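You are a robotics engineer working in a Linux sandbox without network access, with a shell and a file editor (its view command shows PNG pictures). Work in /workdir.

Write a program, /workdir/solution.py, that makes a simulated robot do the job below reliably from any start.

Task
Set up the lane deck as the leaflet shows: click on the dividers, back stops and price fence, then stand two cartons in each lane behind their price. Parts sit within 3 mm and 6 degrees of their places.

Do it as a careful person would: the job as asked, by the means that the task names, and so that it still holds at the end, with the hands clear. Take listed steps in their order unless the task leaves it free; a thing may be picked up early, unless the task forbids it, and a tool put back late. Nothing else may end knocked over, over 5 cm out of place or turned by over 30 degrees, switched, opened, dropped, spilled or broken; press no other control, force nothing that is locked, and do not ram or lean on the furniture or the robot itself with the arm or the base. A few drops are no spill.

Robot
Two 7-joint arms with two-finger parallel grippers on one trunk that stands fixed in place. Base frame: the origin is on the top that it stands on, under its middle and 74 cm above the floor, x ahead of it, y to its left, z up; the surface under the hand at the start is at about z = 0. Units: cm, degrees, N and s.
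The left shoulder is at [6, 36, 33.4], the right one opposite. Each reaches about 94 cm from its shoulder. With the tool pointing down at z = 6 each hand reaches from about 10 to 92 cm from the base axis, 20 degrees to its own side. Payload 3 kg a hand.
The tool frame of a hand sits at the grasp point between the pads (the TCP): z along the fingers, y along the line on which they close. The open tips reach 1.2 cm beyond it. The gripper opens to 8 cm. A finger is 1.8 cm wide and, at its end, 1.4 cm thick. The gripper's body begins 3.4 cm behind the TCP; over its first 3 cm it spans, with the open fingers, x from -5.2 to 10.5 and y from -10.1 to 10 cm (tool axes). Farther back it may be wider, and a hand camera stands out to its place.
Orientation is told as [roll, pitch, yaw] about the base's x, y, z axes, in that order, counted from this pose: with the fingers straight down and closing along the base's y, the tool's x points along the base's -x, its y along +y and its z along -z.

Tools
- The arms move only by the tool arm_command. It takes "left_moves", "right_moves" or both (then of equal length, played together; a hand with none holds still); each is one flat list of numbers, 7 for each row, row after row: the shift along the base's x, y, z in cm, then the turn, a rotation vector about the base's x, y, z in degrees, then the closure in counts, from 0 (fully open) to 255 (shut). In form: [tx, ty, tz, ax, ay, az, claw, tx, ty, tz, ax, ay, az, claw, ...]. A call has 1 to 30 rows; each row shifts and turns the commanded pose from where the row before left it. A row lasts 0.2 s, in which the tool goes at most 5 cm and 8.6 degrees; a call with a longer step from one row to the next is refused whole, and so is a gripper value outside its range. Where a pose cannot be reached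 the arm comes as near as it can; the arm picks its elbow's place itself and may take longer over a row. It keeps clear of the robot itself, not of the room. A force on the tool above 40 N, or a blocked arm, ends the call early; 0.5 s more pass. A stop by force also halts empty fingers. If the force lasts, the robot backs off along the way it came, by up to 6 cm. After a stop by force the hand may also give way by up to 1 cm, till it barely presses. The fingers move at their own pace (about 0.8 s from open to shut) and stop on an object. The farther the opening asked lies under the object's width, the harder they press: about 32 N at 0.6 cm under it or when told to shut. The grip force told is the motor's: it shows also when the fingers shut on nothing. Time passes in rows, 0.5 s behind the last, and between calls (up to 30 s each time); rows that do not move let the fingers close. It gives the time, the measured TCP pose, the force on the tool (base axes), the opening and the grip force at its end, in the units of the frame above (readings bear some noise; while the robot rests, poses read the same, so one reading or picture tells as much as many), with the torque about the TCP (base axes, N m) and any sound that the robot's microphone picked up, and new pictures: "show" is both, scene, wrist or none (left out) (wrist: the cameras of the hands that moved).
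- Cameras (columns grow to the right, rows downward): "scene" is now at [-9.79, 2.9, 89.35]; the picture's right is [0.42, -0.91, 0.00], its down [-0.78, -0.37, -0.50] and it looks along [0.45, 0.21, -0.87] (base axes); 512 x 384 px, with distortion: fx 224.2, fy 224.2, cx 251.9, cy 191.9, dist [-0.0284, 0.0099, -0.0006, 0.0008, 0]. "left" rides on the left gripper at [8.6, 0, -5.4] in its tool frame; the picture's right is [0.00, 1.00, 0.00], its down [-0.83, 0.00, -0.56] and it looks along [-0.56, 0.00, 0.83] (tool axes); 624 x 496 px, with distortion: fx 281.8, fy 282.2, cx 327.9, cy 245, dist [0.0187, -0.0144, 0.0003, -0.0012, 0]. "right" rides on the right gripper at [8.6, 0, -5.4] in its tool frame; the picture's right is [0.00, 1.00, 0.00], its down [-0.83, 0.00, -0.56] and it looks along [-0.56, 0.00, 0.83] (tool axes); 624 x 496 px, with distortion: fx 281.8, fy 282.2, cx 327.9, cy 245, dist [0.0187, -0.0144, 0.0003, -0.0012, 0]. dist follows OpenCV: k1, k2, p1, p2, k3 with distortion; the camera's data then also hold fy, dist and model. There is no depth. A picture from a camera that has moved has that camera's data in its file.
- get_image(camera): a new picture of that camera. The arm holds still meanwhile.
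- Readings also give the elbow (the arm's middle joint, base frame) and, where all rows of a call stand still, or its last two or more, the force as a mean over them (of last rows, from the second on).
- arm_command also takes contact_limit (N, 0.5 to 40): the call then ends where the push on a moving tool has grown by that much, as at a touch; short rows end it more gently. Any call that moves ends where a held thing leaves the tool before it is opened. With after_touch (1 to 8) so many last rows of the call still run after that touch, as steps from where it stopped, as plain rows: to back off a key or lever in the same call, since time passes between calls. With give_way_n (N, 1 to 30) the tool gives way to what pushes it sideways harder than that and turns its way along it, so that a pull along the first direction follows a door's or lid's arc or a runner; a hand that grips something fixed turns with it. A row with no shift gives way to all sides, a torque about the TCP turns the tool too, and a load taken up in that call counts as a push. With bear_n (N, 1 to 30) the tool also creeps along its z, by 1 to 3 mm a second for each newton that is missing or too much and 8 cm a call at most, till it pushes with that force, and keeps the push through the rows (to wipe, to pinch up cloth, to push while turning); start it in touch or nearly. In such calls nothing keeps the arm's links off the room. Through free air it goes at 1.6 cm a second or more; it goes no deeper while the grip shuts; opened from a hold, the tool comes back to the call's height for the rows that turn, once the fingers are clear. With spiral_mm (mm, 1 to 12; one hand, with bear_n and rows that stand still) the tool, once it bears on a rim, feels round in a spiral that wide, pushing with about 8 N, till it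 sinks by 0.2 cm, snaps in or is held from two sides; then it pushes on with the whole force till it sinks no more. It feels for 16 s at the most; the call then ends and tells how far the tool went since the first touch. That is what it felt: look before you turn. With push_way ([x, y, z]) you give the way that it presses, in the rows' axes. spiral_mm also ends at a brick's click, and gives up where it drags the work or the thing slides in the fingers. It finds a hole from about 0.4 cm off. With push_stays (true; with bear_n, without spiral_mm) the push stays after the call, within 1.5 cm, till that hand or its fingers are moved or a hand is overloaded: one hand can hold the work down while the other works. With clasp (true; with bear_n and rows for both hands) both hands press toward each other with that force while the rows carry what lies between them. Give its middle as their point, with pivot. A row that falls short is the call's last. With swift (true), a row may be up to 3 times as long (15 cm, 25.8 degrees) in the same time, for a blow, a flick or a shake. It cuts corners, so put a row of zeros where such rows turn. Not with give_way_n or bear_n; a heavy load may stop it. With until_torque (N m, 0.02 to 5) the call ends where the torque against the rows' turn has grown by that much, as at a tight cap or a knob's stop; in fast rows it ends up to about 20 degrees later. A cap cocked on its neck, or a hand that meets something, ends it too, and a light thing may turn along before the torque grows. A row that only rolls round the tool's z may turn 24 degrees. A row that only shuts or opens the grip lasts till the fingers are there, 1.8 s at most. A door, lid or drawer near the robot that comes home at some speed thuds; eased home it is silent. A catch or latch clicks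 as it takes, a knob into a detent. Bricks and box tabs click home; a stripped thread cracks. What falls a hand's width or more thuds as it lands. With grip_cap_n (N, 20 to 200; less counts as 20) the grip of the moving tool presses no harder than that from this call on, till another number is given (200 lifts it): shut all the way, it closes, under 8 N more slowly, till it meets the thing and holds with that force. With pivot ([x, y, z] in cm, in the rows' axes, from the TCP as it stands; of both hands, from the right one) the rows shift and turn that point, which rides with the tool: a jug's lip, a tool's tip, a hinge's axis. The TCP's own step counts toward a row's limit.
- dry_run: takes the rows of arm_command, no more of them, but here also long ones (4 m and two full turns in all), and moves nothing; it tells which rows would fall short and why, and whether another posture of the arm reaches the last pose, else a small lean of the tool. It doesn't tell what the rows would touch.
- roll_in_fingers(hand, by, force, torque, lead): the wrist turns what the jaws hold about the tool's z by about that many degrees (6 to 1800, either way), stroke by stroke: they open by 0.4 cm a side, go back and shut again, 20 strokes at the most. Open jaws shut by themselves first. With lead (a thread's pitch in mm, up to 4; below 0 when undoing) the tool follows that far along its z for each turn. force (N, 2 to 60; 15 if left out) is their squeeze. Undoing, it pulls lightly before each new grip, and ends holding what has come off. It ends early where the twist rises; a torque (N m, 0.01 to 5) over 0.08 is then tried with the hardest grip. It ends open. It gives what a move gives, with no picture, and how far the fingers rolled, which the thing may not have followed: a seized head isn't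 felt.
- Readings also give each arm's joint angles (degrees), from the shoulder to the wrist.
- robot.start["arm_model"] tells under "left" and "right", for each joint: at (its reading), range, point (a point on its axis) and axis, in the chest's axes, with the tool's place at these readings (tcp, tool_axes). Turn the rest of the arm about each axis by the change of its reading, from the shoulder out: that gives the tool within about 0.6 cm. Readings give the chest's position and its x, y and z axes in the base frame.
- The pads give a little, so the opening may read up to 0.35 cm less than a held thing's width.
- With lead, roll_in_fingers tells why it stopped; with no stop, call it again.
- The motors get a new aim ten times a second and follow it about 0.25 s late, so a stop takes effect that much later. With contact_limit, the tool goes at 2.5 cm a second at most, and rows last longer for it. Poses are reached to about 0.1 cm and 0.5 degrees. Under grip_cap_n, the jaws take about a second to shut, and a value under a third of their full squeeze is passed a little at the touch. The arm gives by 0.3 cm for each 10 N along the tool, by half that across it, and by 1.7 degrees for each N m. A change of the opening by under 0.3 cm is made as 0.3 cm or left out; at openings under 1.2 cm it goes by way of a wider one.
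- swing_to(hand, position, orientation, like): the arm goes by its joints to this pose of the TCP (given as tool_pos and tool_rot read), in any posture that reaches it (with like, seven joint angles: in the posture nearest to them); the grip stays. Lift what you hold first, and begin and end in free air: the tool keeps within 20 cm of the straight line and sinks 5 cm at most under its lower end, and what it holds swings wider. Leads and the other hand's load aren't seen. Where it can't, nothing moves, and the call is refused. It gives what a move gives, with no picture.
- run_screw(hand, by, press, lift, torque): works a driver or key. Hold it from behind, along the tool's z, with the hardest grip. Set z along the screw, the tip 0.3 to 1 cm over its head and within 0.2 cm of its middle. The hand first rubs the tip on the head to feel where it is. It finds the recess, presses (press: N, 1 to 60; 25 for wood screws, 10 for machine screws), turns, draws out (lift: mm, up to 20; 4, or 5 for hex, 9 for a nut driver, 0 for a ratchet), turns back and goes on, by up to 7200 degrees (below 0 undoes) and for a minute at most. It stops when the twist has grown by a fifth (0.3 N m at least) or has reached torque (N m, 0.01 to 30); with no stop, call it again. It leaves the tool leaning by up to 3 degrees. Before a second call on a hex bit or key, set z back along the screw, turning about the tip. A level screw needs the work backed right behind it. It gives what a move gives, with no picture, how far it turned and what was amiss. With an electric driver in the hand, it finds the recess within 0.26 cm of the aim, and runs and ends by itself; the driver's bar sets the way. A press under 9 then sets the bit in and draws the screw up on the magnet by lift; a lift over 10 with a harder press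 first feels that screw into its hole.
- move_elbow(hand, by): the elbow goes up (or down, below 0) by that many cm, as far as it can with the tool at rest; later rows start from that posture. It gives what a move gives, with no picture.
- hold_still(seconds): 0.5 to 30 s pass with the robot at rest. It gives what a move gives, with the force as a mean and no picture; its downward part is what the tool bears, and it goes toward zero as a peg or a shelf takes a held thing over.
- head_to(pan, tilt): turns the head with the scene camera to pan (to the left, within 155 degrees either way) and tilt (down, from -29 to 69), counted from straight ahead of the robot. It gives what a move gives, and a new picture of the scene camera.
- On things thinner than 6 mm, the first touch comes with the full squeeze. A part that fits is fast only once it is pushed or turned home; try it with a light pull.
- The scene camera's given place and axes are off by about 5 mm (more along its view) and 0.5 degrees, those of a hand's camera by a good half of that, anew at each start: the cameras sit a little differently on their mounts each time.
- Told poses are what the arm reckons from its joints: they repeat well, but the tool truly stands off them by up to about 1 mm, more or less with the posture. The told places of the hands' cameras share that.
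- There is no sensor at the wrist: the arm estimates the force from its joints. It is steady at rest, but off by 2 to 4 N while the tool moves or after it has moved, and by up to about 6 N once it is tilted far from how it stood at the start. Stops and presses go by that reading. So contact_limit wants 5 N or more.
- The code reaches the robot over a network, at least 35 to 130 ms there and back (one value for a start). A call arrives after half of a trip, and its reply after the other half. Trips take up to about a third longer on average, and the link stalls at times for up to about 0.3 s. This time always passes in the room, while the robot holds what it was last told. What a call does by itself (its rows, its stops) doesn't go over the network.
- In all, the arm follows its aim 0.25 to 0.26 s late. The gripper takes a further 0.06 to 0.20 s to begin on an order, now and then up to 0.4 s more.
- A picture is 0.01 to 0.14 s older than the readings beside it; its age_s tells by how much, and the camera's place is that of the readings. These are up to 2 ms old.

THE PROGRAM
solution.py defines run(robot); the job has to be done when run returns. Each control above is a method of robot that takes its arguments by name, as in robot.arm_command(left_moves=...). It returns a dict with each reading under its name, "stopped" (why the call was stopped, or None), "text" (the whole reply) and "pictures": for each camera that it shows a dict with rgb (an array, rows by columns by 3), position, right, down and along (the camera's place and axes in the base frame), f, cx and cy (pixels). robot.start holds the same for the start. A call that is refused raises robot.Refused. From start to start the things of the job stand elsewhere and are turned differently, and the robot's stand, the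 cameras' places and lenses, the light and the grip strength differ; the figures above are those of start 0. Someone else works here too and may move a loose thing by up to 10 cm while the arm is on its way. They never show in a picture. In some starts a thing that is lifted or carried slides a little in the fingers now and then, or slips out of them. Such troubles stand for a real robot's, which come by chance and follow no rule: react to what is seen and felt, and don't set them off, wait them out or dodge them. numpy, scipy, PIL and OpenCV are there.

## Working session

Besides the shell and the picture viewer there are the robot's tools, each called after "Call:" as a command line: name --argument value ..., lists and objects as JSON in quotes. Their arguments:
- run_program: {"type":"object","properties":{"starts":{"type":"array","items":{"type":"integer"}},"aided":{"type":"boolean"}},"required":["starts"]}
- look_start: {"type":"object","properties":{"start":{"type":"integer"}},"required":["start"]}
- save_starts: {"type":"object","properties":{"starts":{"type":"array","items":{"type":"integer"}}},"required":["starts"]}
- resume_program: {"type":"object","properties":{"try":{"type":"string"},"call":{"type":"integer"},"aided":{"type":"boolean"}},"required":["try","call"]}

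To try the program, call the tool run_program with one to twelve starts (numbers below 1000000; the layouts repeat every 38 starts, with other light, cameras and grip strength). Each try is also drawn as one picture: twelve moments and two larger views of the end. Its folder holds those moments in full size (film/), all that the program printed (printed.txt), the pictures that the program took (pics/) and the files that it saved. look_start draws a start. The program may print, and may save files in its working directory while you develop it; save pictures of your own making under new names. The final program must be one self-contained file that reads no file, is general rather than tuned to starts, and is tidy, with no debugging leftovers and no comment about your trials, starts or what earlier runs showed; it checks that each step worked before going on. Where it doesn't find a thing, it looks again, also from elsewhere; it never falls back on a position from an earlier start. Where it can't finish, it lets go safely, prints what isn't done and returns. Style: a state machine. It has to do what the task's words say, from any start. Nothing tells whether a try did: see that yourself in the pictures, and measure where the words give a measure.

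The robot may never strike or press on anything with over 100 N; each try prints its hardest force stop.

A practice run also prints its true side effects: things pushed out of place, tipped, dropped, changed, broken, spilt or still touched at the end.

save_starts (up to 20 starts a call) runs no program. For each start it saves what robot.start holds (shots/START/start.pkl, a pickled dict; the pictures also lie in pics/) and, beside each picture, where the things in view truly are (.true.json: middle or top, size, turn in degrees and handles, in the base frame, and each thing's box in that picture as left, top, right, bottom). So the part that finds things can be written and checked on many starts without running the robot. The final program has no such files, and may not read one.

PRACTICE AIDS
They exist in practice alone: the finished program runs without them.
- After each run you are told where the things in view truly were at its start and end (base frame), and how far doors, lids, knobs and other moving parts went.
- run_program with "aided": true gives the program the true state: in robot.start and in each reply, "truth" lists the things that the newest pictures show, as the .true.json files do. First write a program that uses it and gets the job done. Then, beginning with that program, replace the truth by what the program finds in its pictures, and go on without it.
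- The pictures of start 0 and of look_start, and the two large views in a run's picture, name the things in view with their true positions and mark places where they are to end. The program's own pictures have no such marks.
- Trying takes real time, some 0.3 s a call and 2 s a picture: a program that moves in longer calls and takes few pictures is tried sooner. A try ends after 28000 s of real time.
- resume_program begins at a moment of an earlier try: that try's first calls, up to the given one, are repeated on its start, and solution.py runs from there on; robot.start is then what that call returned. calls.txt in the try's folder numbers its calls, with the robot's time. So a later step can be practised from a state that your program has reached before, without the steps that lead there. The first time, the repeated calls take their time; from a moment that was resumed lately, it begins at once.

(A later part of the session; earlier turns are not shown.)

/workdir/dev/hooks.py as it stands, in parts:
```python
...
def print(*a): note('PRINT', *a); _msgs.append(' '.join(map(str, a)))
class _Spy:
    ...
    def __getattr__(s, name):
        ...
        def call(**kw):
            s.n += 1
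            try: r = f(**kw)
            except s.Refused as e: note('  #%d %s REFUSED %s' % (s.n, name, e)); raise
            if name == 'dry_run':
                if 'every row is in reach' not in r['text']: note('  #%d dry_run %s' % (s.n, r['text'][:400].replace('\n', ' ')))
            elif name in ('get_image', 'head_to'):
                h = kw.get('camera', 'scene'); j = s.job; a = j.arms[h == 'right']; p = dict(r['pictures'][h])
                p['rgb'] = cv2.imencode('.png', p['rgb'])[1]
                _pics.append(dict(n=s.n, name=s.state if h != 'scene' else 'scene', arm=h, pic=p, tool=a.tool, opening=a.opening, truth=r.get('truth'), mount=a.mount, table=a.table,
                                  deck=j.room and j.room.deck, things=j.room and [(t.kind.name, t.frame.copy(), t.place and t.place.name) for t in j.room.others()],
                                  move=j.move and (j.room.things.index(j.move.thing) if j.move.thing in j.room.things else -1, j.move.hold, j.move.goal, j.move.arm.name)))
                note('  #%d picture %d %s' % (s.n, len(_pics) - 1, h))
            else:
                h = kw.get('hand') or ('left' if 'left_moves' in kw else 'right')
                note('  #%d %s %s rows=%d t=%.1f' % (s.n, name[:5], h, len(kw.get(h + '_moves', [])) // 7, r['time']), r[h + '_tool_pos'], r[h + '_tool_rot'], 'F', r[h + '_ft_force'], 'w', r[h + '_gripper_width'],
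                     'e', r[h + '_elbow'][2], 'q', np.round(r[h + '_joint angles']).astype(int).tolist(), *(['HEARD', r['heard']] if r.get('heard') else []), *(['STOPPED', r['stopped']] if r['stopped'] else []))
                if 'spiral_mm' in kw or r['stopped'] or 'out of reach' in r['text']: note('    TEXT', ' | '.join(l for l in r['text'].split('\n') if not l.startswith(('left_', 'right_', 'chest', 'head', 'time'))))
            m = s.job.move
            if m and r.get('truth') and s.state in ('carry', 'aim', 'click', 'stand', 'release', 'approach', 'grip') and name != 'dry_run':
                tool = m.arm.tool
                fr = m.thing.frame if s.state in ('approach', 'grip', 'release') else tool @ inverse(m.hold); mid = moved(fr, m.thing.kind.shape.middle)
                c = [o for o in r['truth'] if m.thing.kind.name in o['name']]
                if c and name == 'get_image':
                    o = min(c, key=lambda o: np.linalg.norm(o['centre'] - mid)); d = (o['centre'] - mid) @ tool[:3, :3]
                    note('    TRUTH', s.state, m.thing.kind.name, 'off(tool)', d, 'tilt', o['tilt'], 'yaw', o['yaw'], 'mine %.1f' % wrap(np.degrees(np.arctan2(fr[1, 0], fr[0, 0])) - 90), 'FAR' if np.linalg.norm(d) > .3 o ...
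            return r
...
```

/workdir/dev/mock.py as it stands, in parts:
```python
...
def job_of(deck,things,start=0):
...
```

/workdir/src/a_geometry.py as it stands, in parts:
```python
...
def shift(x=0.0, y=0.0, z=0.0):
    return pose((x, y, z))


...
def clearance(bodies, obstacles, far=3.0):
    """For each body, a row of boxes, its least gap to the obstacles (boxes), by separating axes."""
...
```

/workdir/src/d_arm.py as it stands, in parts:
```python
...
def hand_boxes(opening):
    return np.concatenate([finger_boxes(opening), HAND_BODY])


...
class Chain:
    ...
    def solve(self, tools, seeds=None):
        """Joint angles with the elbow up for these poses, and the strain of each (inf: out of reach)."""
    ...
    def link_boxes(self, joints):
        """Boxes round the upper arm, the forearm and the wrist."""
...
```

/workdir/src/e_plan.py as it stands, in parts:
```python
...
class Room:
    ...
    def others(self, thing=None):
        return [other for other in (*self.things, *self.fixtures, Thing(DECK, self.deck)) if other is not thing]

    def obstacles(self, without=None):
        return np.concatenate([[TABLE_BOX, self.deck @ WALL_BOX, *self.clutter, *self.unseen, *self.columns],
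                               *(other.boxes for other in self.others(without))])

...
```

```bash
cd /workdir && cat > tmp/q8.py <<'E'
from dev.st import *
import re
O=L('runs/024_start18/exp.pkl')
j=job_of(shift(200,0),[],18); r=j.room; r.clutter=[]
names=['table','wall']+['col']*2+[o.kind.name for o in r.others() for b in o.boxes]+['keep']
last=None
for n,c,w,T,rows,text in O:
    a=j.arms[n=='right']; ob=np.array([*r.obstacles(),*a.keep_out])
    if n=='left' and 'every row' not in text and last==(n,c): continue
    if n=='right' and T[2,0]<-0.1: continue
    if (n,c)!=last: print('==',n,c); last=(n,c)
    H=T@hand_boxes(w+1.3)
    G1=np.array([[clearance([[h]],[o],3)[0] for o in ob] for h in H]); aa,b=np.unravel_index(G1.argmin(),G1.shape)
    q,s=a.chain.solve([T]); Lk=a.chain.link_boxes(q)[0,1:]
    G2=np.array([[clearance([[h]],[o],3)[0] for o in ob] for h in Lk]); a2,b2=np.unravel_index(G2.argmin(),G2.shape)
    t=re.sub(r'Nothing (has )?moved\.? ?|dry run:? ?|(right|left) hand:? ?','',text.replace('\n',' '))
    print(' ',w,T[:3,2].round(1),'%.1f h%d %s'%(G1.min(),aa,names[b][:6]),'q4 %.0f'%q[0,3],'%.1f'%s[0],'%.1f %s'%(G2.min(),names[b2][:6]),'|',rows,'OK' if 'every row' in text else t[:150])
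E
python3 -m tmp.q8 | cut -c1-230
```

```text
== right (9.3, -19.8, -6)
  5.5 [ 0.  0. -1.] -3.4 h6 arm's  q4 170 inf 3.0 table | 21 would fall short: row 10, 11, 12, 13, 14, 15, 16, 17, 18, 19 (row 10: joint 2, 4 at its end (1 is at the shoulder); short by 2.4 cm and 0.0 degrees; n
  5.5 [ 0.  0. -1.] -3.4 h6 arm's  q4 170 inf 3.0 table | 28 would fall short: row 15, 16, 17, 18, 19, 20, 21, 22, 23, 24, 25, 26, 27, 28 (row 15: joint 2, 4 at its end (1 is at the shoulder); short by 1.4 cm an
  5.5 [-0.3  0.  -1. ] -3.6 h6 arm's  q4 170 inf 3.0 table | 21 would fall short: row 11, 12, 13, 14, 15, 16, 17, 18, 19 (row 11: joint 2, 4 at its end (1 is at the shoulder); short by 1.3 cm and 0.0 degrees; no cl
  5.5 [-0.5  0.1 -0.9] -3.8 h6 arm's  q4 170 inf 3.0 table | 21 would fall short: row 12, 13, 14, 15, 16, 17, 18, 19 (row 12: joint 2, 4 at its end (1 is at the shoulder); short by 0.4 cm and 0.0 degrees; no clear 
  5.5 [-0.7  0.1 -0.7] -3.8 h6 arm's  q4 170 inf 3.0 table | 21 would fall short: row 16, 17, 18, 19 (row 16: joint 2, 4 at its end (1 is at the shoulder); short by 2.0 cm and 0.0 degrees; no clear posture reaches 
  5.5 [-0.9  0.1 -0.5] -3.8 h6 arm's  q4 169 2.5 3.0 table | 21 would fall short: row 15, 16, 17, 18, 19 (row 15: the arm would meet the robot's body; short by 0.5 cm and 0.0 degrees; no clear posture reaches the l
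  3.2 [-0.1 -0.9 -0.5] 2.0 h10 head's q4 156 0.0 -1.0 head's | 22 OK
  3.2 [-0.1 -0.7 -0.7] 2.0 h10 head's q4 166 1.2 -0.7 head's | 21 OK
  3.2 [-0.1 -0.5 -0.9] 1.2 h8 col q4 170 inf -0.2 head's | 21 OK
  3.2 [-0.  -0.3 -1. ] -1.0 h8 arm's  q4 170 inf 3.0 table | 21 would fall short: row 12, 13, 14, 15, 16, 17, 18 (row 12: joint 2, 4 at its end (1 is at the shoulder); short by 1.3 cm and 2.0 degrees; no clear post
  3.2 [ 0.  0. -1.] 1.6 h7 arm's  q4 170 inf 3.0 table | 28 would fall short: row 15, 16, 17, 18, 19, 20, 21, 22, 23, 24, 25, 26, 27, 28 (row 15: joint 2, 4 at its end (1 is at the shoulder); short by 1.4 cm an
  3.2 [ 0.  0. -1.] -3.1 h8 arm's  q4 170 inf 3.0 table | 21 would fall short: row 10, 11, 12, 13, 14, 15, 16, 17, 18, 19 (row 10: joint 2, 4 at its end (1 is at the shoulder); short by 2.3 cm and 4.0 degrees; n
== right (13.7, -23.1, 27)
  5.5 [ 0.  0. -1.] -3.1 h8 arm's  q4 170 inf 3.0 table | 20 would fall short: row 9, 10, 11, 12, 13, 14, 15, 16, 17, 18 (row 9: the arm would meet the robot's body; short by 2.5 cm and 2.0 degrees; no clear pos
  5.5 [ 0.  0. -1.] -1.5 h10 col q4 170 inf 3.0 table | 28 would fall short: row 15, 16, 17, 18, 19, 20, 21, 22, 23, 24, 25, 26, 27, 28 (row 15: joint 2, 4 at its end (1 is at the shoulder); short by 1.7 cm an
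  5.5 [-0.2 -0.1 -1. ] -1.4 h8 arm's  q4 170 inf 3.0 table | 20 would fall short: row 11, 12, 13, 14, 15, 16, 17, 18 (row 11: joint 2, 4 at its end (1 is at the shoulder); short by 3.5 cm and 2.0 degrees; no clear 
  5.5 [-0.4 -0.2 -0.9] -0.2 h3 arm's  q4 170 inf 3.0 table | 20 would fall short: row 12, 13, 14, 15, 16, 17, 18 (row 12: the arm would meet the robot's body; short by 0.4 cm and 0.0 degrees; another posture of the
  5.5 [-0.6 -0.3 -0.7] -0.3 h3 arm's  q4 170 inf 3.0 table | 20 OK
  5.5 [-0.8 -0.4 -0.5] -0.3 h3 arm's  q4 161 0.0 3.0 table | 20 OK
  3.2 [ 0.4 -0.8 -0.5] -5.8 h10 head's q4 165 0.7 -3.8 head's | 26 would fall short: row 20, 21, 22, 23, 24 (row 20: the arm would meet the robot's body; short by 2.0 cm and 0.0 degrees; no clear posture reaches the l
  3.2 [ 0.3 -0.6 -0.7] -2.3 h10 head's q4 170 inf -3.2 head's | 25 would fall short: row 19, 20, 21, 22, 23 (row 19: the arm would meet the robot's body; short by 1.6 cm and 0.0 degrees; no clear posture reaches the l
  3.2 [ 0.2 -0.4 -0.9] -1.0 h6 arm's  q4 170 inf 0.6 head's | 25 would fall short: row 16, 17, 18, 19, 20, 22 (row 16: joint 2, 4 at its end (1 is at the shoulder); short by 2.6 cm and 7.0 degrees; no clear posture 
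  3.2 [ 0.1 -0.2 -1. ] -1.9 h6 arm's  q4 170 inf 3.0 table | 24 would fall short: row 13, 14, 15, 16, 17, 18, 19, 20, 21, 22 (row 13: the arm would meet the robot's body; short by 2.0 cm and 6.0 degrees; no clear p
  3.2 [ 0.  0. -1.] -2.7 h6 arm's  q4 170 inf 3.0 table | 20 would fall short: row 9, 10, 11, 12, 13, 14, 15, 16, 17, 18 (row 9: joint 2, 4 at its end (1 is at the shoulder); short by 1.8 cm and 3.0 degrees; no 
  3.2 [ 0.  0. -1.] -2.7 h6 arm's  q4 170 inf 3.0 table | 24 would fall short: row 12, 13, 14, 15, 16, 17, 18, 19, 20, 21, 22 (row 12: joint 2, 4 at its end (1 is at the shoulder); short by 1.8 cm and 5.0 degree
== right (16.3, -26.2, -6)
  5.5 [ 0.  0. -1.] -2.4 h10 col q4 170 inf 3.0 table | 19 would fall short: row 8, 9, 10, 11, 12, 13, 14, 15, 16, 17 (row 8: joint 4 at its end (1 is at the shoulder); short by 1.2 cm and 0.0 degrees; no clea
  5.5 [ 0.  0. -1.] -2.4 h10 col q4 170 inf 3.0 table | 28 would fall short: row 14, 15, 16, 17, 18, 19, 20, 21, 22, 23, 24, 25, 26, 27, 28 (row 14: the arm would meet the robot's body; short by 0.8 cm and 4.0
  5.5 [-0.3  0.  -1. ] -1.0 h8 arm's  q4 170 inf 3.0 table | 19 would fall short: row 9, 10, 11, 12, 13, 14, 15, 16, 17 (row 9: the arm would meet the robot's body; short by 1.8 cm and 1.0 degrees; no clear posture
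  5.5 [-0.5  0.1 -0.9] -0.0 h8 arm's  q4 170 inf 3.0 table | 19 would fall short: row 10, 11, 12, 13, 14, 15, 16, 17 (row 10: the arm would meet the robot's body; short by 1.5 cm and 1.0 degrees; no clear posture r
  5.5 [-0.7  0.1 -0.7] -0.0 h3 arm's  q4 170 inf 3.0 table | 19 would fall short: row 13, 14, 15, 16, 17 (row 13: the arm would meet the robot's body; short by 2.0 cm and 0.0 degrees; no clear posture reaches the l
  5.5 [-0.9  0.1 -0.5] -0.0 h3 arm's  q4 165 0.6 3.0 table | 19 would fall short: row 13, 14, 15, 16, 17 (row 13: the arm would meet the robot's body; short by 2.0 cm and 0.0 degrees; no clear posture reaches the l
  3.2 [-0.1 -0.9 -0.5] -0.5 h0 arm's  q4 163 0.3 3.0 table | 22 would fall short: row 16, 17, 18, 19, 20 (row 16: the arm would meet the robot's body; short by 1.0 cm and 0.0 degrees; no clear posture reaches the l
  3.2 [-0.1 -0.7 -0.7] -0.5 h0 arm's  q4 170 inf 3.0 table | 21 would fall short: row 15, 16, 17, 18, 19 (row 15: the arm would meet the robot's body; short by 1.4 cm and 0.0 degrees; no clear posture reaches the l
  3.2 [-0.1 -0.5 -0.9] -0.4 h0 arm's  q4 170 inf 3.0 table | 20 would fall short: row 12, 13, 14, 16 (row 12: joint 2, 4 at its end (1 is at the shoulder); short by 2.3 cm and 5.0 degrees; no clear posture reaches 
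  3.2 [-0.  -0.3 -1. ] -1.4 h8 arm's  q4 170 inf 3.0 table | 20 would fall short: row 10, 11, 12, 13, 14, 15, 16, 17, 18 (row 10: joint 2, 4 at its end (1 is at the shoulder); short by 1.2 cm and 2.0 degrees; no cl
  3.2 [ 0.  0. -1.] -2.4 h10 col q4 170 inf -0.5 head's | 28 would fall short: row 15, 16, 17, 18, 19, 20, 21, 22, 23, 24, 25, 26, 27, 28 (row 15: joint 2, 4 at its end (1 is at the shoulder); short by 1.3 cm an
  3.2 [ 0.  0. -1.] -2.4 h10 col q4 170 inf 3.0 table | 20 would fall short: row 9, 10, 11, 12, 13, 14, 15, 16, 17, 18 (row 9: joint 2, 4 at its end (1 is at the shoulder); short by 1.3 cm and 2.0 degrees; no 
== right (13.4, -22.7, 5)
  5.5 [ 0.  0. -1.] -2.6 h6 arm's  q4 170 inf 3.0 table | 20 would fall short: row 9, 10, 11, 12, 13, 14, 15, 16, 17, 18 (row 9: the arm would meet the robot's body; short by 2.5 cm and 0.0 degrees; no clear pos
  5.5 [ 0.  0. -1.] -2.6 h6 arm's  q4 170 inf 3.0 table | 28 would fall short: row 15, 16, 17, 18, 19, 20, 21, 22, 23, 24, 25, 26, 27, 28 (row 15: the arm would meet the robot's body; short by 3.4 cm and 14.0 de
  5.5 [-0.3 -0.  -1. ] -1.7 h6 arm's  q4 170 inf 3.0 table | 20 would fall short: row 10, 11, 12, 13, 14, 15, 16, 17, 18 (row 10: the arm would meet the robot's body; short by 2.4 cm and 1.0 degrees; no clear postu
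  5.5 [-0.5 -0.  -0.9] -1.0 h4 arm's  q4 170 inf 3.0 table | 20 would fall short: row 11, 12, 13, 14, 15, 16, 17, 18 (row 11: the arm would meet the robot's body; short by 1.3 cm and 1.0 degrees; no clear posture r
  5.5 [-0.7 -0.1 -0.7] -1.0 h4 arm's  q4 170 inf 3.0 table | 20 would fall short: row 14, 15, 16, 17, 18 (row 14: the arm would meet the robot's body; short by 1.5 cm and 0.0 degrees; no clear posture reaches the l
  5.5 [-0.9 -0.1 -0.5] -1.0 h4 arm's  q4 164 0.5 3.0 table | 20 would fall short: row 14, 15, 16, 17, 18 (row 14: the arm would meet the robot's body; short by 1.5 cm and 0.0 degrees; no clear posture reaches the l
  3.2 [ 0.1 -0.9 -0.5] 2.1 h10 head's q4 161 0.0 0.9 head's | 23 OK
  3.2 [ 0.1 -0.7 -0.7] 1.1 h8 col q4 170 inf 2.3 head's | 22 OK
  3.2 [ 0.  -0.5 -0.9] -1.5 h8 col q4 170 inf 3.0 table | 22 would fall short: row 17 (row 17: joint 2, 4 at its end (1 is at the shoulder); short by 1.0 cm and 0.0 degrees; another posture of the arm reaches th
  3.2 [ 0.  -0.3 -1. ] -1.5 h8 col q4 170 inf 3.0 table | 21 would fall short: row 11, 12, 13, 14, 15, 16, 17, 18, 19 (row 11: joint 2, 4 at its end (1 is at the shoulder); short by 1.2 cm and 2.0 degrees; no cl
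  3.2 [ 0.  0. -1.] -1.2 h7 arm's  q4 170 inf 3.0 table | 28 would fall short: row 15, 16, 17, 18, 19, 20, 21, 22, 23, 24, 25, 26, 27, 28 (row 15: joint 2, 4 at its end (1 is at the shoulder); short by 1.9 cm an
  3.2 [ 0.  0. -1.] -2.7 h8 arm's  q4 170 inf 3.0 table | 21 would fall short: row 10, 11, 12, 13, 14, 15, 16, 17, 18, 19 (row 10: joint 2, 4 at its end (1 is at the shoulder); short by 2.4 cm and 5.0 degrees; n
== right (15.2, -23.6, 24)
  5.5 [ 0.  0. -1.] -3.1 h8 arm's  q4 170 inf 3.0 table | 19 would fall short: row 8, 9, 10, 11, 12, 13, 14, 15, 16, 17 (row 8: the arm would meet the robot's body; short by 0.9 cm and 1.0 degrees; no clear post
  5.5 [ 0.  0. -1.] -1.3 h10 col q4 170 inf 3.0 table | 28 would fall short: row 15, 16, 17, 18, 19, 20, 21, 22, 23, 24, 25, 26, 27, 28 (row 15: joint 2, 4 at its end (1 is at the shoulder); short by 1.1 cm an
  5.5 [-0.2 -0.1 -1. ] -1.4 h8 arm's  q4 170 inf 3.0 table | 19 would fall short: row 10, 11, 12, 13, 14, 15, 16, 17 (row 10: joint 2, 4 at its end (1 is at the shoulder); short by 2.3 cm and 1.0 degrees; no clear 
  5.5 [-0.5 -0.2 -0.9] -0.0 h8 arm's  q4 170 inf 3.0 table | 19 would fall short: row 12, 13, 14, 15, 16, 17 (row 12: the arm would meet the robot's body; short by 1.5 cm and 0.0 degrees; another posture of the arm
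  5.5 [-0.6 -0.3 -0.7] 0.8 h8 arm's  q4 170 2.7 3.0 table | 19 OK
  5.5 [-0.8 -0.4 -0.5] 0.9 h3 arm's  q4 160 0.0 3.0 table | 19 OK
  3.2 [ 0.4 -0.8 -0.5] -4.7 h10 head's q4 165 0.7 -2.8 head's | 26 would fall short: row 20, 21, 22, 23, 24 (row 20: the arm would meet the robot's body; short by 1.4 cm and 0.0 degrees; no clear posture reaches the l
  3.2 [ 0.3 -0.6 -0.7] -1.3 h10 head's q4 170 inf -2.0 head's | 25 would fall short: row 19, 20, 21, 22, 23 (row 19: the arm would meet the robot's body; short by 1.4 cm and 0.0 degrees; no clear posture reaches the l
  3.2 [ 0.2 -0.5 -0.9] -1.0 h6 arm's  q4 170 inf 3.0 table | 24 would fall short: row 14, 15, 16, 17, 18, 19, 20, 21, 22 (row 14: the arm would meet the robot's body; short by 0.9 cm and 2.0 degrees; no clear postu
  3.2 [ 0.1 -0.2 -1. ] -1.9 h6 arm's  q4 170 inf 3.0 table | 24 would fall short: row 13, 14, 15, 16, 17, 18, 19, 20, 21, 22 (row 13: the arm would meet the robot's body; short by 0.9 cm and 2.0 degrees; no clear p
  3.2 [ 0.  0. -1.] -2.7 h6 arm's  q4 170 inf 3.0 table | 19 would fall short: row 9, 10, 11, 12, 13, 14, 15, 16, 17 (row 9: joint 2, 4 at its end (1 is at the shoulder); short by 3.9 cm and 6.0 degrees; no clea
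  3.2 [ 0.  0. -1.] -2.7 h6 arm's  q4 170 inf 3.0 table | 24 would fall short: row 12, 13, 14, 15, 16, 17, 18, 19, 20, 21, 22 (row 12: joint 2, 4 at its end (1 is at the shoulder); short by 1.0 cm and 2.0 degree
== right (20.7, -36.5, 35)
  5.5 [ 0.  0. -1.] -3.1 h8 col q4 170 inf 3.0 table | 18 would fall short: row 8, 9, 10, 11, 12, 13, 14, 15, 16 (row 8: the arm would meet the robot's body; short by 3.6 cm and 3.0 degrees; no clear posture 
  5.5 [ 0.  0. -1.] -1.3 h6 arm's  q4 170 inf -8.7 head's | 28 would fall short: row 15, 16, 17, 18, 19, 20, 21, 22, 23, 24, 25, 26, 27, 28 (row 15: joint 2, 4 at its end (1 is at the shoulder); short by 0.8 cm an
  5.5 [-0.2 -0.1 -1. ] -1.8 h8 col q4 170 inf 3.0 table | 18 would fall short: row 9, 10, 11, 12, 13, 14, 15, 16 (row 9: the arm would meet the robot's body; short by 2.7 cm and 3.0 degrees; no clear posture rea
  5.5 [-0.4 -0.3 -0.9] -0.0 h8 col q4 170 inf 3.0 table | 18 would fall short: row 10, 11, 12, 13, 14, 15, 16 (row 10: the arm would meet the robot's body; short by 1.9 cm and 2.0 degrees; another posture of the
  5.5 [-0.6 -0.4 -0.7] 1.1 h6 arm's  q4 170 inf 3.0 table | 18 OK
  5.5 [-0.7 -0.5 -0.5] 1.9 h6 arm's  q4 162 0.1 3.0 table | 18 OK
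  3.2 [ 0.  0. -1.] -3.3 h6 arm's  q4 170 inf 3.0 table | 18 would fall short: row 8, 9, 10, 11, 12, 13, 14, 15, 16 (row 8: the arm would meet the robot's body; short by 3.1 cm and 4.0 degrees; no clear posture 
  3.2 [ 0.  0. -1.] -3.3 h6 arm's  q4 170 inf 3.0 table | 25 would fall short: row 13, 14, 15, 16, 17, 18, 19, 20, 21, 22, 23 (row 13: the arm would meet the robot's body; short by 1.4 cm and 5.0 degrees; no cle
  3.2 [-0.1  0.2 -1. ] -2.8 h6 arm's  q4 170 inf 3.0 table | 18 would fall short: row 8, 9, 10, 11, 12, 13, 14, 15, 16 (row 8: the arm would meet the robot's body; short by 0.5 cm and 1.0 degrees; no clear posture 
  3.2 [-0.3  0.4 -0.9] -2.2 h6 arm's  q4 170 inf 3.0 table | 18 would fall short: row 9, 10, 11, 12, 13, 14, 15, 16 (row 9: the arm would meet the robot's body; short by 0.6 cm and 1.0 degrees; no clear posture rea
  3.2 [-0.4  0.6 -0.7] -1.6 h6 arm's  q4 170 inf 3.0 table | 18 would fall short: row 12, 13, 14, 15, 16 (row 12: the arm would meet the robot's body; short by 1.2 cm and 0.0 degrees; no clear posture reaches the l
  3.2 [-0.5  0.7 -0.5] -1.1 h6 arm's  q4 164 0.6 3.0 table | 19 would fall short: row 13, 14, 15, 16, 17 (row 13: the arm would meet the robot's body; short by 1.1 cm and 0.0 degrees; no clear posture reaches the l
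== left (9.3, -19.8, -6)
  5.5 [ 0.  0. -1.] -5.4 h6 keep q4 125 0.0 -4.1 head's | 26 would fall short: row 18, 22, 23, 24 (row 18: the arm would meet the other arm; short by 2.0 cm and 0.0 degrees; no clear posture reaches the last pos
  3.2 [-0.1 -0.7 -0.7] 1.5 h8 table q4 142 inf -5.0 head's | 26 OK
  3.2 [-0.1 -0.7 -0.7] -0.0 h8 keep q4 142 inf -4.4 head's | 28 OK
  3.2 [-0.1 -0.5 -0.9] 2.0 h10 head's q4 139 0.9 -5.1 head's | 26 OK
  3.2 [-0.1 -0.5 -0.9] -2.8 h8 keep q4 139 1.4 -4.5 head's | 28 OK
  3.2 [-0.  -0.3 -1. ] 0.9 h7 keep q4 134 0.0 -4.4 head's | 26 OK
  3.2 [ 0.  0. -1.] -0.8 h10 keep q4 125 0.0 -4.1 head's | 26 OK
== left (13.7, -23.1, 27)
  5.5 [ 0.  0. -1.] -5.5 h10 keep q4 117 1.5 -4.4 keep | 26 would fall short: row 18, 23, 24 (row 18: the arm would meet the other arm; short by 2.2 cm and 1.0 degrees; no clear posture reaches the last pose fr
  5.5 [-0.4 -0.2 -0.9] -3.8 h8 keep q4 118 0.0 0.2 keep | 26 OK
  5.5 [-0.4 -0.2 -0.9] -3.2 h1 keep q4 118 0.0 0.2 keep | 28 OK
  5.5 [-0.6 -0.3 -0.7] -3.1 h3 keep q4 116 0.1 0.0 keep | 26 OK
  5.5 [-0.6 -0.3 -0.7] -3.1 h0 keep q4 116 0.1 0.0 keep | 28 OK
== left (16.3, -26.2, -6)
  5.5 [ 0.  0. -1.] -6.9 h10 keep q4 108 0.0 -7.6 keep | 26 would fall short: row 16, 17, 18 (row 16: the arm would meet the other arm; short by 1.1 cm and 0.0 degrees; no clear posture reaches the last pose fr
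== left (13.4, -22.7, 5)
  5.5 [ 0.  0. -1.] -6.5 h6 keep q4 118 0.0 -3.9 keep | 26 would fall short: row 17, 18 (row 17: the arm would meet the other arm; short by 2.4 cm and 0.0 degrees; no clear posture reaches the last pose from h
  3.2 [ 0.1 -0.7 -0.7] 0.5 h3 keep q4 136 inf -2.3 head's | 26 OK
  3.2 [ 0.1 -0.7 -0.7] -2.9 h8 keep q4 136 inf -2.3 head's | 28 OK
  3.2 [ 0.  -0.5 -0.9] -0.4 h7 keep q4 133 0.4 -2.0 head's | 26 OK
  3.2 [ 0.  -0.5 -0.9] -5.6 h8 keep q4 133 0.4 -2.0 head's | 28 OK
  3.2 [ 0.  -0.3 -1. ] -2.0 h7 keep q4 127 0.0 -2.0 head's | 26 OK
== left (15.2, -23.6, 24)
  5.5 [ 0.  0. -1.] -5.9 h10 keep q4 115 0.8 -4.9 keep | 26 would fall short: row 18, 23, 24 (row 18: the arm would meet the other arm; short by 1.7 cm and 1.0 degrees; no clear posture reaches the last pose fr
  5.5 [-0.5 -0.2 -0.9] -3.9 h8 keep q4 115 0.0 -0.7 keep | 26 OK
  5.5 [-0.5 -0.2 -0.9] -2.7 h0 keep q4 115 0.0 -0.7 keep | 28 OK
  5.5 [-0.6 -0.3 -0.7] -2.8 h8 keep q4 113 0.0 -0.8 keep | 26 OK
  5.5 [-0.6 -0.3 -0.7] -2.8 h0 keep q4 113 0.0 -0.8 keep | 28 OK
== left (20.7, -36.5, 35)
  5.5 [ 0.  0. -1.] -8.1 h8 keep q4 76 1.9 -9.2 keep | 28 would fall short: row 16, 17, 18, 19, 20 (row 16: the arm would meet the other arm; short by 0.3 cm and 0.0 degrees; no clear posture reaches the last
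  5.5 [-0.4 -0.3 -0.9] -3.4 h6 keep q4 84 0.0 -4.2 keep | 28 OK
  5.5 [-0.6 -0.4 -0.7] -2.6 h6 keep q4 84 0.1 -1.8 keep | 28 OK
```

```bash
cd /workdir && sed -n '225,300p;335,362p' runs/023_start2/notes.txt | sed -E 's/ q \[[^]]*\]//' | grep -v "agree" | cut -c1-260
```

```text
  #167 arm_c left rows=2 t=273.0 [35.34, 3.66, 4.99] [0.1, 45.2, -0.2] F [-8.9, 5.5, 20.0] w 0.23 e 55.58 HEARD snap
  #168 arm_c left rows=1 t=273.8 [35.33, 3.68, 5.0] [0.1, 45.1, -0.2] F [-2.9, 1.6, 0.2] w 0.23 e 55.58
STATE release 
  #169 arm_c left rows=1 t=274.7 [35.33, 3.68, 4.99] [0.1, 45.1, -0.2] F [-2.6, 0.9, 0.3] w 1.44 e 55.58
  #170 arm_c left rows=4 t=276.1 [35.32, 3.7, 10.0] [0.1, 45.0, -0.2] F [-1.7, 0.8, -1.3] w 1.44 e 58.3
STATE choose 5
  #172 arm_c left rows=29 t=286.3 [12.03, 89.99, 39.44] [-0.1, 0.0, 69.9] F [-1.2, 0.3, 0.3] w 7.96 e 65.4
  #173 swing left rows=0 t=288.3 [12.06, 89.96, 39.4] [-0.1, 0.0, 69.9] F [0.1, 0.2, 0.4] w 7.96 e 65.4
  PLAN Handover right divider [34.05 22.81  0.56] -> None [ 25.25 -13.32  12.7 ] grip [-2.    1.5   0.42] 0.85 z [ 0. -1.  0.] cost 14.0 cpu 3.7
STATE approach 
  #176 arm_c right rows=30 t=295.4 [31.55, 1.27, 14.89] [-10.1, 0.0, -14.9] F [-0.7, -0.9, -1.0] w 2.15 e 62.7
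  #177 arm_c right rows=7 t=297.4 [36.11, 22.43, 7.32] [-11.9, -0.1, -4.0] F [-0.9, -1.0, -1.2] w 2.15 e 47.0
  #178 move_ right rows=0 t=298.6 [36.03, 22.44, 7.32] [-11.9, -0.2, -4.0] F [-0.3, 0.0, -1.2] w 2.15 e 49.09
  #179 picture 35 right
    TRUTH approach divider off(tool) [-0.15 -0.01 -0.04] tilt 102 yaw 86.0 mine 86.0 FAR
  #180 arm_c right rows=3 t=300.2 [35.92, 22.22, 5.25] [-11.8, -0.2, -4.0] F [-0.1, -0.7, -1.8] w 2.15 e 47.7
  #181 arm_c right rows=6 t=301.9 [35.94, 21.54, 2.36] [-11.8, -0.2, -4.0] F [-1.0, 0.3, -1.5] w 2.15 e 45.51
STATE grip 
  #182 arm_c right rows=1 t=302.9 [35.95, 21.53, 2.33] [-11.9, -0.2, -4.0] F [-1.2, -0.3, -1.5] w 0.82 e 45.38
STATE carry 
  #183 arm_c right rows=23 t=308.4 [27.6, -13.7, 12.14] [59.6, 40.9, 18.0] F [-0.4, -1.3, -1.5] w 0.82 e 62.3
STATE aim 
  #184 picture 36 right
    TRUTH aim divider off(tool) [-0.12 -0.14 -0.09] tilt 49 yaw -52.0 mine 108.2 FAR
  AIM divider slide [-0.06 -0.02 -0.   -0.01  0.31  0.01] deck [0. 0. 0. 0. 0. 0.]
STATE take_over 
PRINT divider: the other hand did not get it
STATE reroute 6
  PLAN Handover right divider [ 25.95 -12.07  13.89] -> None [ 25.24 -13.32  12.7 ] grip [-1.94  1.47  0.42] 0.85 z [-0.01 -1.    0.  ] cost 12.6 cpu 0.4
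STATE carry 
  #186 arm_c right rows=1 t=311.2 [27.64, -13.61, 12.28] [59.5, 40.9, 17.9] F [-0.1, -1.8, -1.3] w 0.82 e 62.4
STATE aim 
  #187 picture 37 right
    TRUTH aim divider off(tool) [ 0.01 -0.09 -0.08] tilt 49 yaw -52.0 mine 108.5 FAR
  AIM divider slide [ 0.02 -0.02 -0.05  0.01  0.1  -0.03] deck [0. 0. 0. 0. 0. 0.]
STATE take_over 
PRINT divider: the other hand did not get it
STATE reroute 7
  PLAN Handover right divider [ 26.   -12.03  14.04] -> None [ 25.24 -13.32  12.7 ] grip [-1.95  1.43  0.43] 0.85 z [-0.01 -1.    0.  ] cost 12.6 cpu 0.3
STATE carry 
  #189 arm_c right rows=1 t=313.9 [27.65, -13.62, 12.28] [59.5, 40.9, 17.9] F [0.1, -1.8, -1.2] w 0.82 e 62.4
STATE aim 
  #190 picture 38 right
    TRUTH aim divider off(tool) [-0.01 -0.07 -0.02] tilt 49 yaw -52.0 mine 108.6 FAR
  AIM divider slide [ 0.    0.    0.01 -0.01 -0.05  0.03] deck [0. 0. 0. 0. 0. 0.]
STATE take_over 
PRINT divider: the other hand did not get it
STATE reroute 8
  PLAN Move right divider [ 26.   -12.03  14.04] -> None [27.42 22.03  1.01] grip [-1.96  1.44  0.44] 0.85 z [-0.01 -1.    0.  ] cost 6.4 cpu 0.4
STATE carry 
  #192 arm_c right rows=30 t=322.8 [25.5, 21.46, 9.5] [-12.2, -0.2, 175.8] F [-0.1, 0.2, -1.7] w 0.82 e 56.02
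  #193 arm_c right rows=3 t=324.1 [25.41, 21.53, 4.15] [-12.2, -0.2, 175.8] F [-1.5, 0.1, -1.7] w 0.82 e 51.84
  #194 move_ right rows=0 t=325.2 [25.44, 21.5, 4.17] [-12.2, -0.1, 175.8] F [-2.0, -0.5, -2.7] w 0.82 e 53.1
STATE aim 
  #195 picture 39 right
    TRUTH aim divider off(tool) [-0.01  0.04  0.03] tilt 101 yaw -94.0 mine -94.3 FAR
  AIM divider slide [-0.25  0.03 -0.06  0.01 -0.3   0.18] deck [0. 0. 0. 0. 0. 0.]
STATE stand 
  #196 arm_c right rows=1 t=326.9 [25.62, 21.37, 4.14] [-12.1, -0.2, 175.7] F [-1.4, -0.8, -1.5] w 0.82 e 52.99
  #197 arm_c right rows=2 t=327.8 [25.69, 21.55, 3.51] [-12.2, -0.2, 175.8] F [-1.9, -1.4, -1.6] w 0.82 e 52.2
  #198 arm_c right rows=5 t=329.4 [25.68, 21.44, 2.34] [-11.7, 0.1, 175.9] F [0.7, -1.6, 0.7] w 0.82 e 50.41
STATE release 
  #199 arm_c right rows=1 t=330.4 [25.61, 21.49, 2.31] [-11.8, 0.2, 175.9] F [0.4, -0.7, 2.9] w 1.48 e 50.28
  #200 arm_c right rows=4 t=331.9 [25.58, 20.32, 7.07] [-11.8, 0.1, 175.9] F [-1.7, -0.1, -1.5] w 1.52 e 53.81
PRINT divider: it was laid down
STATE search_near 
  #202 arm_c right rows=29 t=338.5 [47.85, -27.96, 43.4] [0.3, 0.2, -0.3] F [-2.0, -0.8, -2.5] w 8.0 e 60.2
  #203 move_ right rows=0 t=340.2 [47.85, -27.92, 43.42] [0.1, 0.1, -0.2] F [-1.0, -0.3, -1.6] w 8.0 e 65.08
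  #204 swing right rows=0 t=341.7 [47.84, -27.94, 43.38] [0.0, 0.0, -0.2] F [-1.4, -1.9, -1.9] w 8.0 e 65.6
  #206 arm_c right rows=20 t=346.5 [11.94, -90.06, 39.4] [0.1, 0.2, -70.0] F [-0.7, -1.6, -1.0] w 8.0 e 65.31
  #207 swing right rows=0 t=349.0 [11.97, -90.05, 39.43] [0.0, 0.1, -69.9] F [-0.7, -0.9, -0.7] w 8.0 e 65.41
  #209 arm_c left rows=22 t=354.3 [34.91, 20.1, 25.92] [0.4, 29.9, 0.1] F [0.3, 1.5, -1.4] w 7.96 e 64.71
STATE approach 
  #232 arm_c right rows=30 t=408.6 [29.07, 1.61, 17.6] [-10.1, 0.0, 140.7] F [-1.1, -1.9, -0.2] w 2.18 e 65.51
  #233 arm_c right rows=8 t=410.8 [32.6, 19.57, 7.24] [-11.8, 0.1, 175.4] F [-1.6, -1.4, -1.4] w 2.18 e 54.11
  #234 picture 45 right
    TRUTH approach divider off(tool) [ 0.16  0.08 -0.05] tilt 102 yaw -94.0 mine -94.1 FAR
  #235 arm_c right rows=2 t=412.4 [32.5, 19.95, 5.32] [-12.2, 0.0, 176.4] F [-0.8, 0.3, -1.2] w 2.18 e 52.69
  #236 arm_c right rows=6 t=414.1 [32.6, 20.55, 2.35] [-12.2, 0.0, 175.8] F [-0.8, -0.3, -0.9] w 2.18 e 50.61
STATE grip 
  #237 arm_c right rows=1 t=415.3 [32.58, 20.56, 2.35] [-11.7, 0.0, 175.8] F [-0.4, -0.5, -1.7] w 0.82 e 50.59
STATE carry 
  #238 arm_c right rows=24 t=420.9 [41.67, -4.21, 10.98] [64.9, -27.0, 36.1] F [-1.3, -0.7, -1.9] w 0.82 e 55.89
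  #239 move_ right rows=0 t=422.3 [41.72, -4.23, 10.98] [64.8, -27.0, 36.3] F [-0.3, 0.6, -1.9] w 0.82 e 58.52
STATE aim 
  #240 picture 46 right
    TRUTH aim divider off(tool) [ 0.22  0.04 -0.08] tilt 36 yaw -66.0 mine 126.3 FAR
  AIM divider slide [  3.79   0.01  -6.83   0.   -90.41  -0.  ] deck [0. 0. 0. 0. 0. 0.]
STATE take_over 
PRINT divider: the other hand did not get it
STATE reroute 10
STATE put_down 
  #241 arm_c right rows=22 t=426.3 [41.76, -4.21, 6.96] [64.6, -27.0, 36.3] F [-0.8, -0.1, 0.9] w 0.82 e 55.8 STOPPED stopped in row 10 (right hand): the force on the tool passed its limit at 40 N (the readings are from after the stop); the commanded pose is n
    TEXT right joints allow a turn about the tool's z of: [210.0, -110.0] | stops so far: 1, the hardest at 40 N | stopped in row 10 (right hand): the force on the tool passed its limit at 40 N (the readings are from after the stop); the commanded pose is now 
  #242 arm_c right rows=1 t=427.3 [41.75, -4.22, 6.96] [64.6, -27.0, 36.3] F [-0.2, -0.4, 0.0] w 1.52 e 55.8
  #243 arm_c right rows=4 t=428.6 [43.61, -8.48, 8.89] [64.6, -27.0, 36.2] F [0.6, 0.7, -1.6] w 1.52 e 57.2 HEARD pop
PRINT divider: it was put down where it hung
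STATE search_near 
  #245 arm_c right rows=20 t=433.6 [47.17, -7.75, 26.91] [0.1, 19.7, -0.1] F [-0.2, 0.5, -1.6] w 7.96 e 64.0
```

```bash
cd /workdir && sed -n 122,330p src/c_sight.py; grep -n -A45 "^def in_hand" src/c_sight.py; cat tmp/v2.py
```

```text
class Thing:
    """One part, with its pose and, once it has been put there, its place."""

    def __init__(self, kind, frame):
        self.kind, self.frame, self.place = kind, frame, None

    @property
    def middle(self):
        return moved(self.frame, self.kind.shape.middle)

    @property
    def boxes(self):
        return self.frame @ self.kind.shape.boxes

    @property
    def lowest(self):
        return moved(self.frame, self.kind.shape.corners)[:, 2].min()

    @property
    def upright(self):
        return self.frame[2, 2] > 0.9995

    def is_at(self, frame, distance, angle):
        return any(np.less(apart(twin, frame), (distance, angle)).all() for twin in self.kind.twins(self.frame))

    def overlaps(self, others, share=0.04):
        """Whether more than this share of the thing would lie inside one of the others."""
        inner = moved(self.frame, self.kind.shape.faces[:, 0] - 0.12 * self.kind.shape.faces[:, 1])
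        return any((other.kind.shape.depth(moved(inverse(other.frame), inner)) > 0).mean() > share for other in others
                   if np.linalg.norm(self.middle - other.middle) < self.kind.shape.radius + other.kind.shape.radius)


def in_sight(view, points, things):
    """Which of the points the view shows, hidden by neither the hand nor the things."""
    seen = sample(view.free, view.project(points)) > 0.9
    rays = points - view.eye
    for thing in things:
        offset = thing.middle - view.eye
        near = seen & (np.linalg.norm(np.cross(unit(rays), offset), axis=1) < thing.kind.shape.radius)
        if near.any():
            seen[near] = thing.kind.shape.hit(thing.frame, view.eye, rays[near]) > 0.998
    return seen


def visible_edges(thing, view, others):
    """Points on the thing's edges that the view shows, the normals there, and which border on another colour."""
    edges = thing.kind.shape.edges @ thing.frame[:3, :3].T
    edges[:, 0] += thing.frame[:3, 3]
    facing = ((view.eye - edges[:, :1]) * edges[:, 2:]).sum(-1) > 0
    keep = facing.any(1)
    keep[keep] = in_sight(view, edges[keep, 0], [thing, *others])
    points, along, first, second = edges[keep].transpose(1, 0, 2)
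    pixels = view.project(points)
    normals = unit(view.project(points + 0.05 * along) - pixels)[:, ::-1] * (1, -1)
    normals *= np.where(((view.project(points + 0.05 * (first + second)) - pixels) * normals).sum(1) < 0, -1, 1)[:, None]
    outline = np.isinf(thing.kind.shape.hit(thing.frame, view.eye, view.rays(pixels + 1.2 * normals))) & ~facing[keep].all(1)
    alike = [other for other in others if other.kind.colour == thing.kind.colour]
    outline[outline] = in_sight(view, view.eye + 200 * view.rays(pixels + 4 * normals)[outline], alike)
    return points - thing.kind.rounding * (first + second), normals, outline


def match_edges(thing, view, others, reach, fine):
    """Looks across each edge for the change of colour class or, if fine, of colour."""
    points, normals, outline = visible_edges(thing, view, others)
    if not fine:
        points, normals = points[outline], normals[outline]
    pixels = view.project(points)
    span = max(2.0, reach * view.focal[0] / np.linalg.norm(thing.middle - view.eye))
    offsets = np.arange(-math.ceil(span) - 2, math.ceil(span) + 2.1, 0.5)
    across = pixels[:, None] + offsets[:, None] * normals[:, None]
    if fine:
        sideways = 1.2 * normals[:, None, ::-1] * (1, -1)
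        tones = sum(sample(view.tones, across + side * sideways) for side in (-1, 0, 1)) / 3
        change = np.linalg.norm(tones[:, 2:] - tones[:, :-2], axis=-1) / 0.05
    else:
        own = view.colours(across) @ thing.kind.own
        change = (own[:, :-2] - own[:, 2:]) / 0.2
    change *= sample(view.free, across[:, 1:-1]) > 0.9
    before, peak, after = change[:, :-2], change[:, 1:-1], change[:, 2:]
    offsets = offsets[2:-2]
    liked = np.sqrt(np.maximum(peak, 0)) * ((peak > before) & (peak >= after)) * np.exp(-(offsets / span) ** 2)
    at = np.arange(len(points)), liked.argmax(1)
    exact = offsets[at[1]] + 0.25 * (after - before)[at] / np.maximum((2 * peak - before - after)[at], 1e-6)
    weights = ramp(peak[at], 0.3, 1.5) * (liked[at] > 0)
    return points, normals, np.clip(exact, -span - 1, span + 1), weights, span


def align(things, views, others, spread, basis, stages):
    """The move that brings the things' edges onto those in the views; spread is its freedom in the basis' axes."""
    step, offset = np.zeros(6), np.eye(4)
    for reach, fine in stages if views else ():
        fitted, rows = [Thing(thing.kind, offset @ thing.frame) for thing in things], []
        for view, thing in itertools.product(views, fitted):
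            rest = others + [other for other in fitted if other is not thing]
            points, normals, misses, weights, span = match_edges(thing, view, rest, reach, fine)
            local = moved(inverse(basis), points)
            slopes = [((view.project(moved(basis @ nudge(small), local)) - view.project(points)) * normals).sum(1) * 100
                      for small in np.eye(6) / 100]
            rows.append((np.transpose(slopes), misses, weights, np.full(len(misses), 0.6 if fine else span / 3)))
        slopes, misses, weights, scales = map(np.concatenate, zip(*rows))
        change = np.zeros(6)
        for loosened in (3, 2, 1, 1):
            trust = weights / (1 + ((misses - slopes @ change) / scales / loosened) ** 2) / (3 * scales) ** 2
            change = np.linalg.solve(slopes.T * trust @ slopes + np.diag(spread ** -2),
                                     slopes.T * trust @ misses - step / spread ** 2)
        step += change
        offset = basis @ nudge(step) @ inverse(basis)
    return offset


def refine(thing, views, others, spread=ON_TABLE, basis=None, stages=COARSE + FINE):
    """The thing moved so that its edges fall on those in the views."""
    basis = shift(*thing.middle) if basis is None else basis
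    return Thing(thing.kind, align([thing], views, others, spread, basis, stages) @ thing.frame)


def agreement(thing, views, others):
    """How well the views bear the thing out (1 at best), and how much of it they show (1: a whole view)."""
    kind, total, shown = thing.kind, 0.0, 0.0
    points, normals = moved(thing.frame, kind.shape.faces[:, 0]), kind.shape.faces[:, 1] @ thing.frame[:3, :3].T
    for view in views:
        area = (unit(view.eye - points) * normals).sum(1)
        seen = area > 0
        seen[seen] = in_sight(view, points[seen], [thing, *others])
        if seen.sum() < 10:
            continue
        classes = view.colours(view.project(points[seen]))
        colour = classes[np.arange(len(classes)), kind.paint[seen]] + classes[:, PALE] * (0.6 if kind.colour != PALE and kind.colour != DARK else 0)
        inside = np.average(np.minimum(colour, 1) - classes[:, GROUND], weights=area[seen])
        rim, outward, outline = visible_edges(thing, view, others)
        pixels, outward = view.project(rim[outline]), 2 * outward[outline]
        drop = (view.colours(pixels - outward) - view.colours(pixels + outward)) @ kind.own
        share = area[seen].sum() / area[area > 0].sum()
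        total += share * (inside + (ramp(drop, 0.1, 0.5).mean() if len(drop) else 0)) / 2
        shown += share
    return total / max(shown, 1e-6), shown


def likeness(thing, views, others):
    """The agreement, plus the share of the thing's edges that lie on edges in the views (2 at best)."""
    matches = [match_edges(thing, view, others, 0, True) for view in views]
    hits = np.concatenate([[0], *(weights * np.exp(-offsets ** 2) for _, _, offsets, weights, _ in matches)])
    return agreement(thing, views, others)[0] + hits.mean()


def best_views(thing, views, count=5):
    """The nearest views that have the thing in them."""
    corners = moved(thing.frame, thing.kind.shape.corners)
    worth = [sample(view.free, view.project(corners)).mean() ** 2 / np.linalg.norm(view.eye - thing.middle) for view in views]
    return [views[at] for at in np.argsort(worth)[::-1][:count] if worth[at] > 0]


def relocate(thing, views, others):
    """The thing where the views bear it out best, at or a little beside its pose, and how well they do."""
    best, worth = thing, -np.inf
    for aside, ahead in ((0, 0), (0, 1.2), (0, -1.2), (1.2, 0), (-1.2, 0), (0, 2.4), (0, -2.4), (2.4, 0), (-2.4, 0)):
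        way = unit(thing.frame[:3, np.abs(thing.frame[2, :3]).argmin()] * (1, 1, 0))
        seen = refine(Thing(thing.kind, shift(*ahead * way + aside * np.cross(Z, way)) @ thing.frame), views, others)
        score = agreement(seen, views, others)[0]
        if score > worth + 0.04:
            best, worth = seen, score
        if worth > 0.88:
            break
    return best, worth


def stands_at(thing, frame, views, others):
    """Whether the views show the carton at this pose, and not a little before or behind it."""
    fits = [refine(Thing(thing.kind, frame @ shift(ahead)), views, others, stages=COARSE[1:] + FINE) for ahead in (0, 0.45, -0.45)]
    scores = [likeness(fit, views, others) for fit in fits]
    return max(scores) > 0.9 and fits[np.argmax(scores)].is_at(frame, 0.36, 5)


def render(view, things):
    """For each pixel, the depth at which it meets one of the things, and the colours that it may then have."""
    depth, expected = np.full(view.free.shape, 999, np.float32), np.zeros((*view.free.shape, 8), np.float32)
    for thing in things:
        outline = np.zeros_like(depth)
        view.fill(outline, moved(thing.frame, thing.kind.shape.corners), 1)
        rows, columns = np.nonzero(outline)
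        hits = thing.kind.shape.hit(thing.frame, view.eye, view.rays(np.c_[columns, rows]))
        nearer = hits < depth[rows, columns]
        depth[rows[nearer], columns[nearer]], expected[rows[nearer], columns[nearer]] = hits[nearer], thing.kind.shows
    expected[..., GROUND] = 1
    return cv2.erode(depth, np.ones((3, 3))), cv2.dilate(expected, np.ones((5, 5)))


class Volume:
    """For each cell over a piece of the table, the colours that the views give it: new ones, and those of what is behind."""

    CELL, HEIGHT = 0.4, 12

    def __init__(self, views, deck, low, high, known):
        self.frame = deck @ shift(*low, self.CELL / 2)
        counts = np.int32(np.r_[np.subtract(high, low), self.HEIGHT] / self.CELL)
        self.new, self.behind = np.zeros((2, *counts, 8), np.uint16)
        for view in views:
            depth, expected = render(view, known)
            maps = [np.uint8(view.classes * view.free[..., None] * share) for share in (1 - expected, expected)]
            for layer in range(counts[2]):
                cells = moved(self.frame, grid(*map(np.arange, counts[:2]), [layer])[:, :, 0] * self.CELL)
                pixels = view.project(cells)
                pixels[(cells - view.eye) @ view.frame[:3, 2] > sample(depth, pixels)] = -9
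                for total, colours in zip((self.new, self.behind), maps):
                    total[:, :, layer] += sample(colours, pixels)

    def filled(self, kind, colours):
506:def in_hand(thing, views, others, tool, tool_at_lift):
507-    """The held thing where the views show it, or None: it may have sunk between the pads, and swung if it hangs to a side."""
508-    downs = [unit(tool[:3, :3] @ (-one[2, :3] * (1, 0, 1) + 0.01 * Z)) for one in (tool_at_lift, tool)]
509-    basis = pose(tool[:3, 3], np.array([np.cross(tool[:3, 1], downs[1]), tool[:3, 1], downs[1]]).T)
510-    lever = max(abs(np.cross(thing.middle - tool[:3, 3], down) @ tool[:3, 1]) for down in downs)
511-
512-    def guess(slide, swing=0):
513-        return Thing(thing.kind, shift(*slide) @ basis @ spin(y=swing) @ inverse(basis) @ thing.frame)
514-
515-    def fitted(start, sink, swing, stages):
516-        seen = refine(start, views, others, np.array([0.15, 0.1, sink, 0.2, swing, 0.3]), basis, stages)
517-        distance, angle = apart(inverse(thing.frame) @ basis, inverse(seen.frame) @ basis)
518-        return likeness(seen, views, others) - 0.12 * min(1, distance / 0.6) - 0.15 * min(1, angle / 8), seen
519-
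520-    slides = [sunk * down for down in downs[int(downs[0] @ downs[1] > 0.95):] for sunk in (0.4, 0.8, 1.2, 1.6)]
521-    fits = [fitted(guess(slide), 0.1 if slide.any() else 0.03, 0.2, stages)
522-            for slide in [0 * Z, *slides] for stages in (FINE, COARSE + FINE)]
523-    if lever > 0.7:
524-        swung = [guess(slide, side * swing) for slide in [0 * Z, *slides] for side in (1, -1)
525-                 for swing in (3, 6, 10, 15, 21, 28, 36, 45, 55, 66, 78, 90)]
526-        swung.sort(key=lambda one: -agreement(one, views, others)[0])
527-        fits += [fitted(one, 0.2, 4, COARSE + FINE) for one in swung[:10]]
528-    worth, seen = max(fits, key=lambda fit: fit[0])
529-    return seen if worth > 1.05 else None
from dev.logs import *
ims=[]
for a in sys.argv[2:]:
    r,i=a.split(':'); e=load(r)[int(i)]; v=view_of(e); ims+=[v.rgb,cls(v)]; print(e['name'],e['table'])
mont(ims,2 if len(ims)<=4 else 4,float(sys.argv[1]))
```

```bash
cd /workdir && python3 -m tmp.v2 1 023_start2:46 023_start2:36
```

```text
aim [142. 147. 130.]
aim [142. 147. 130.]
```

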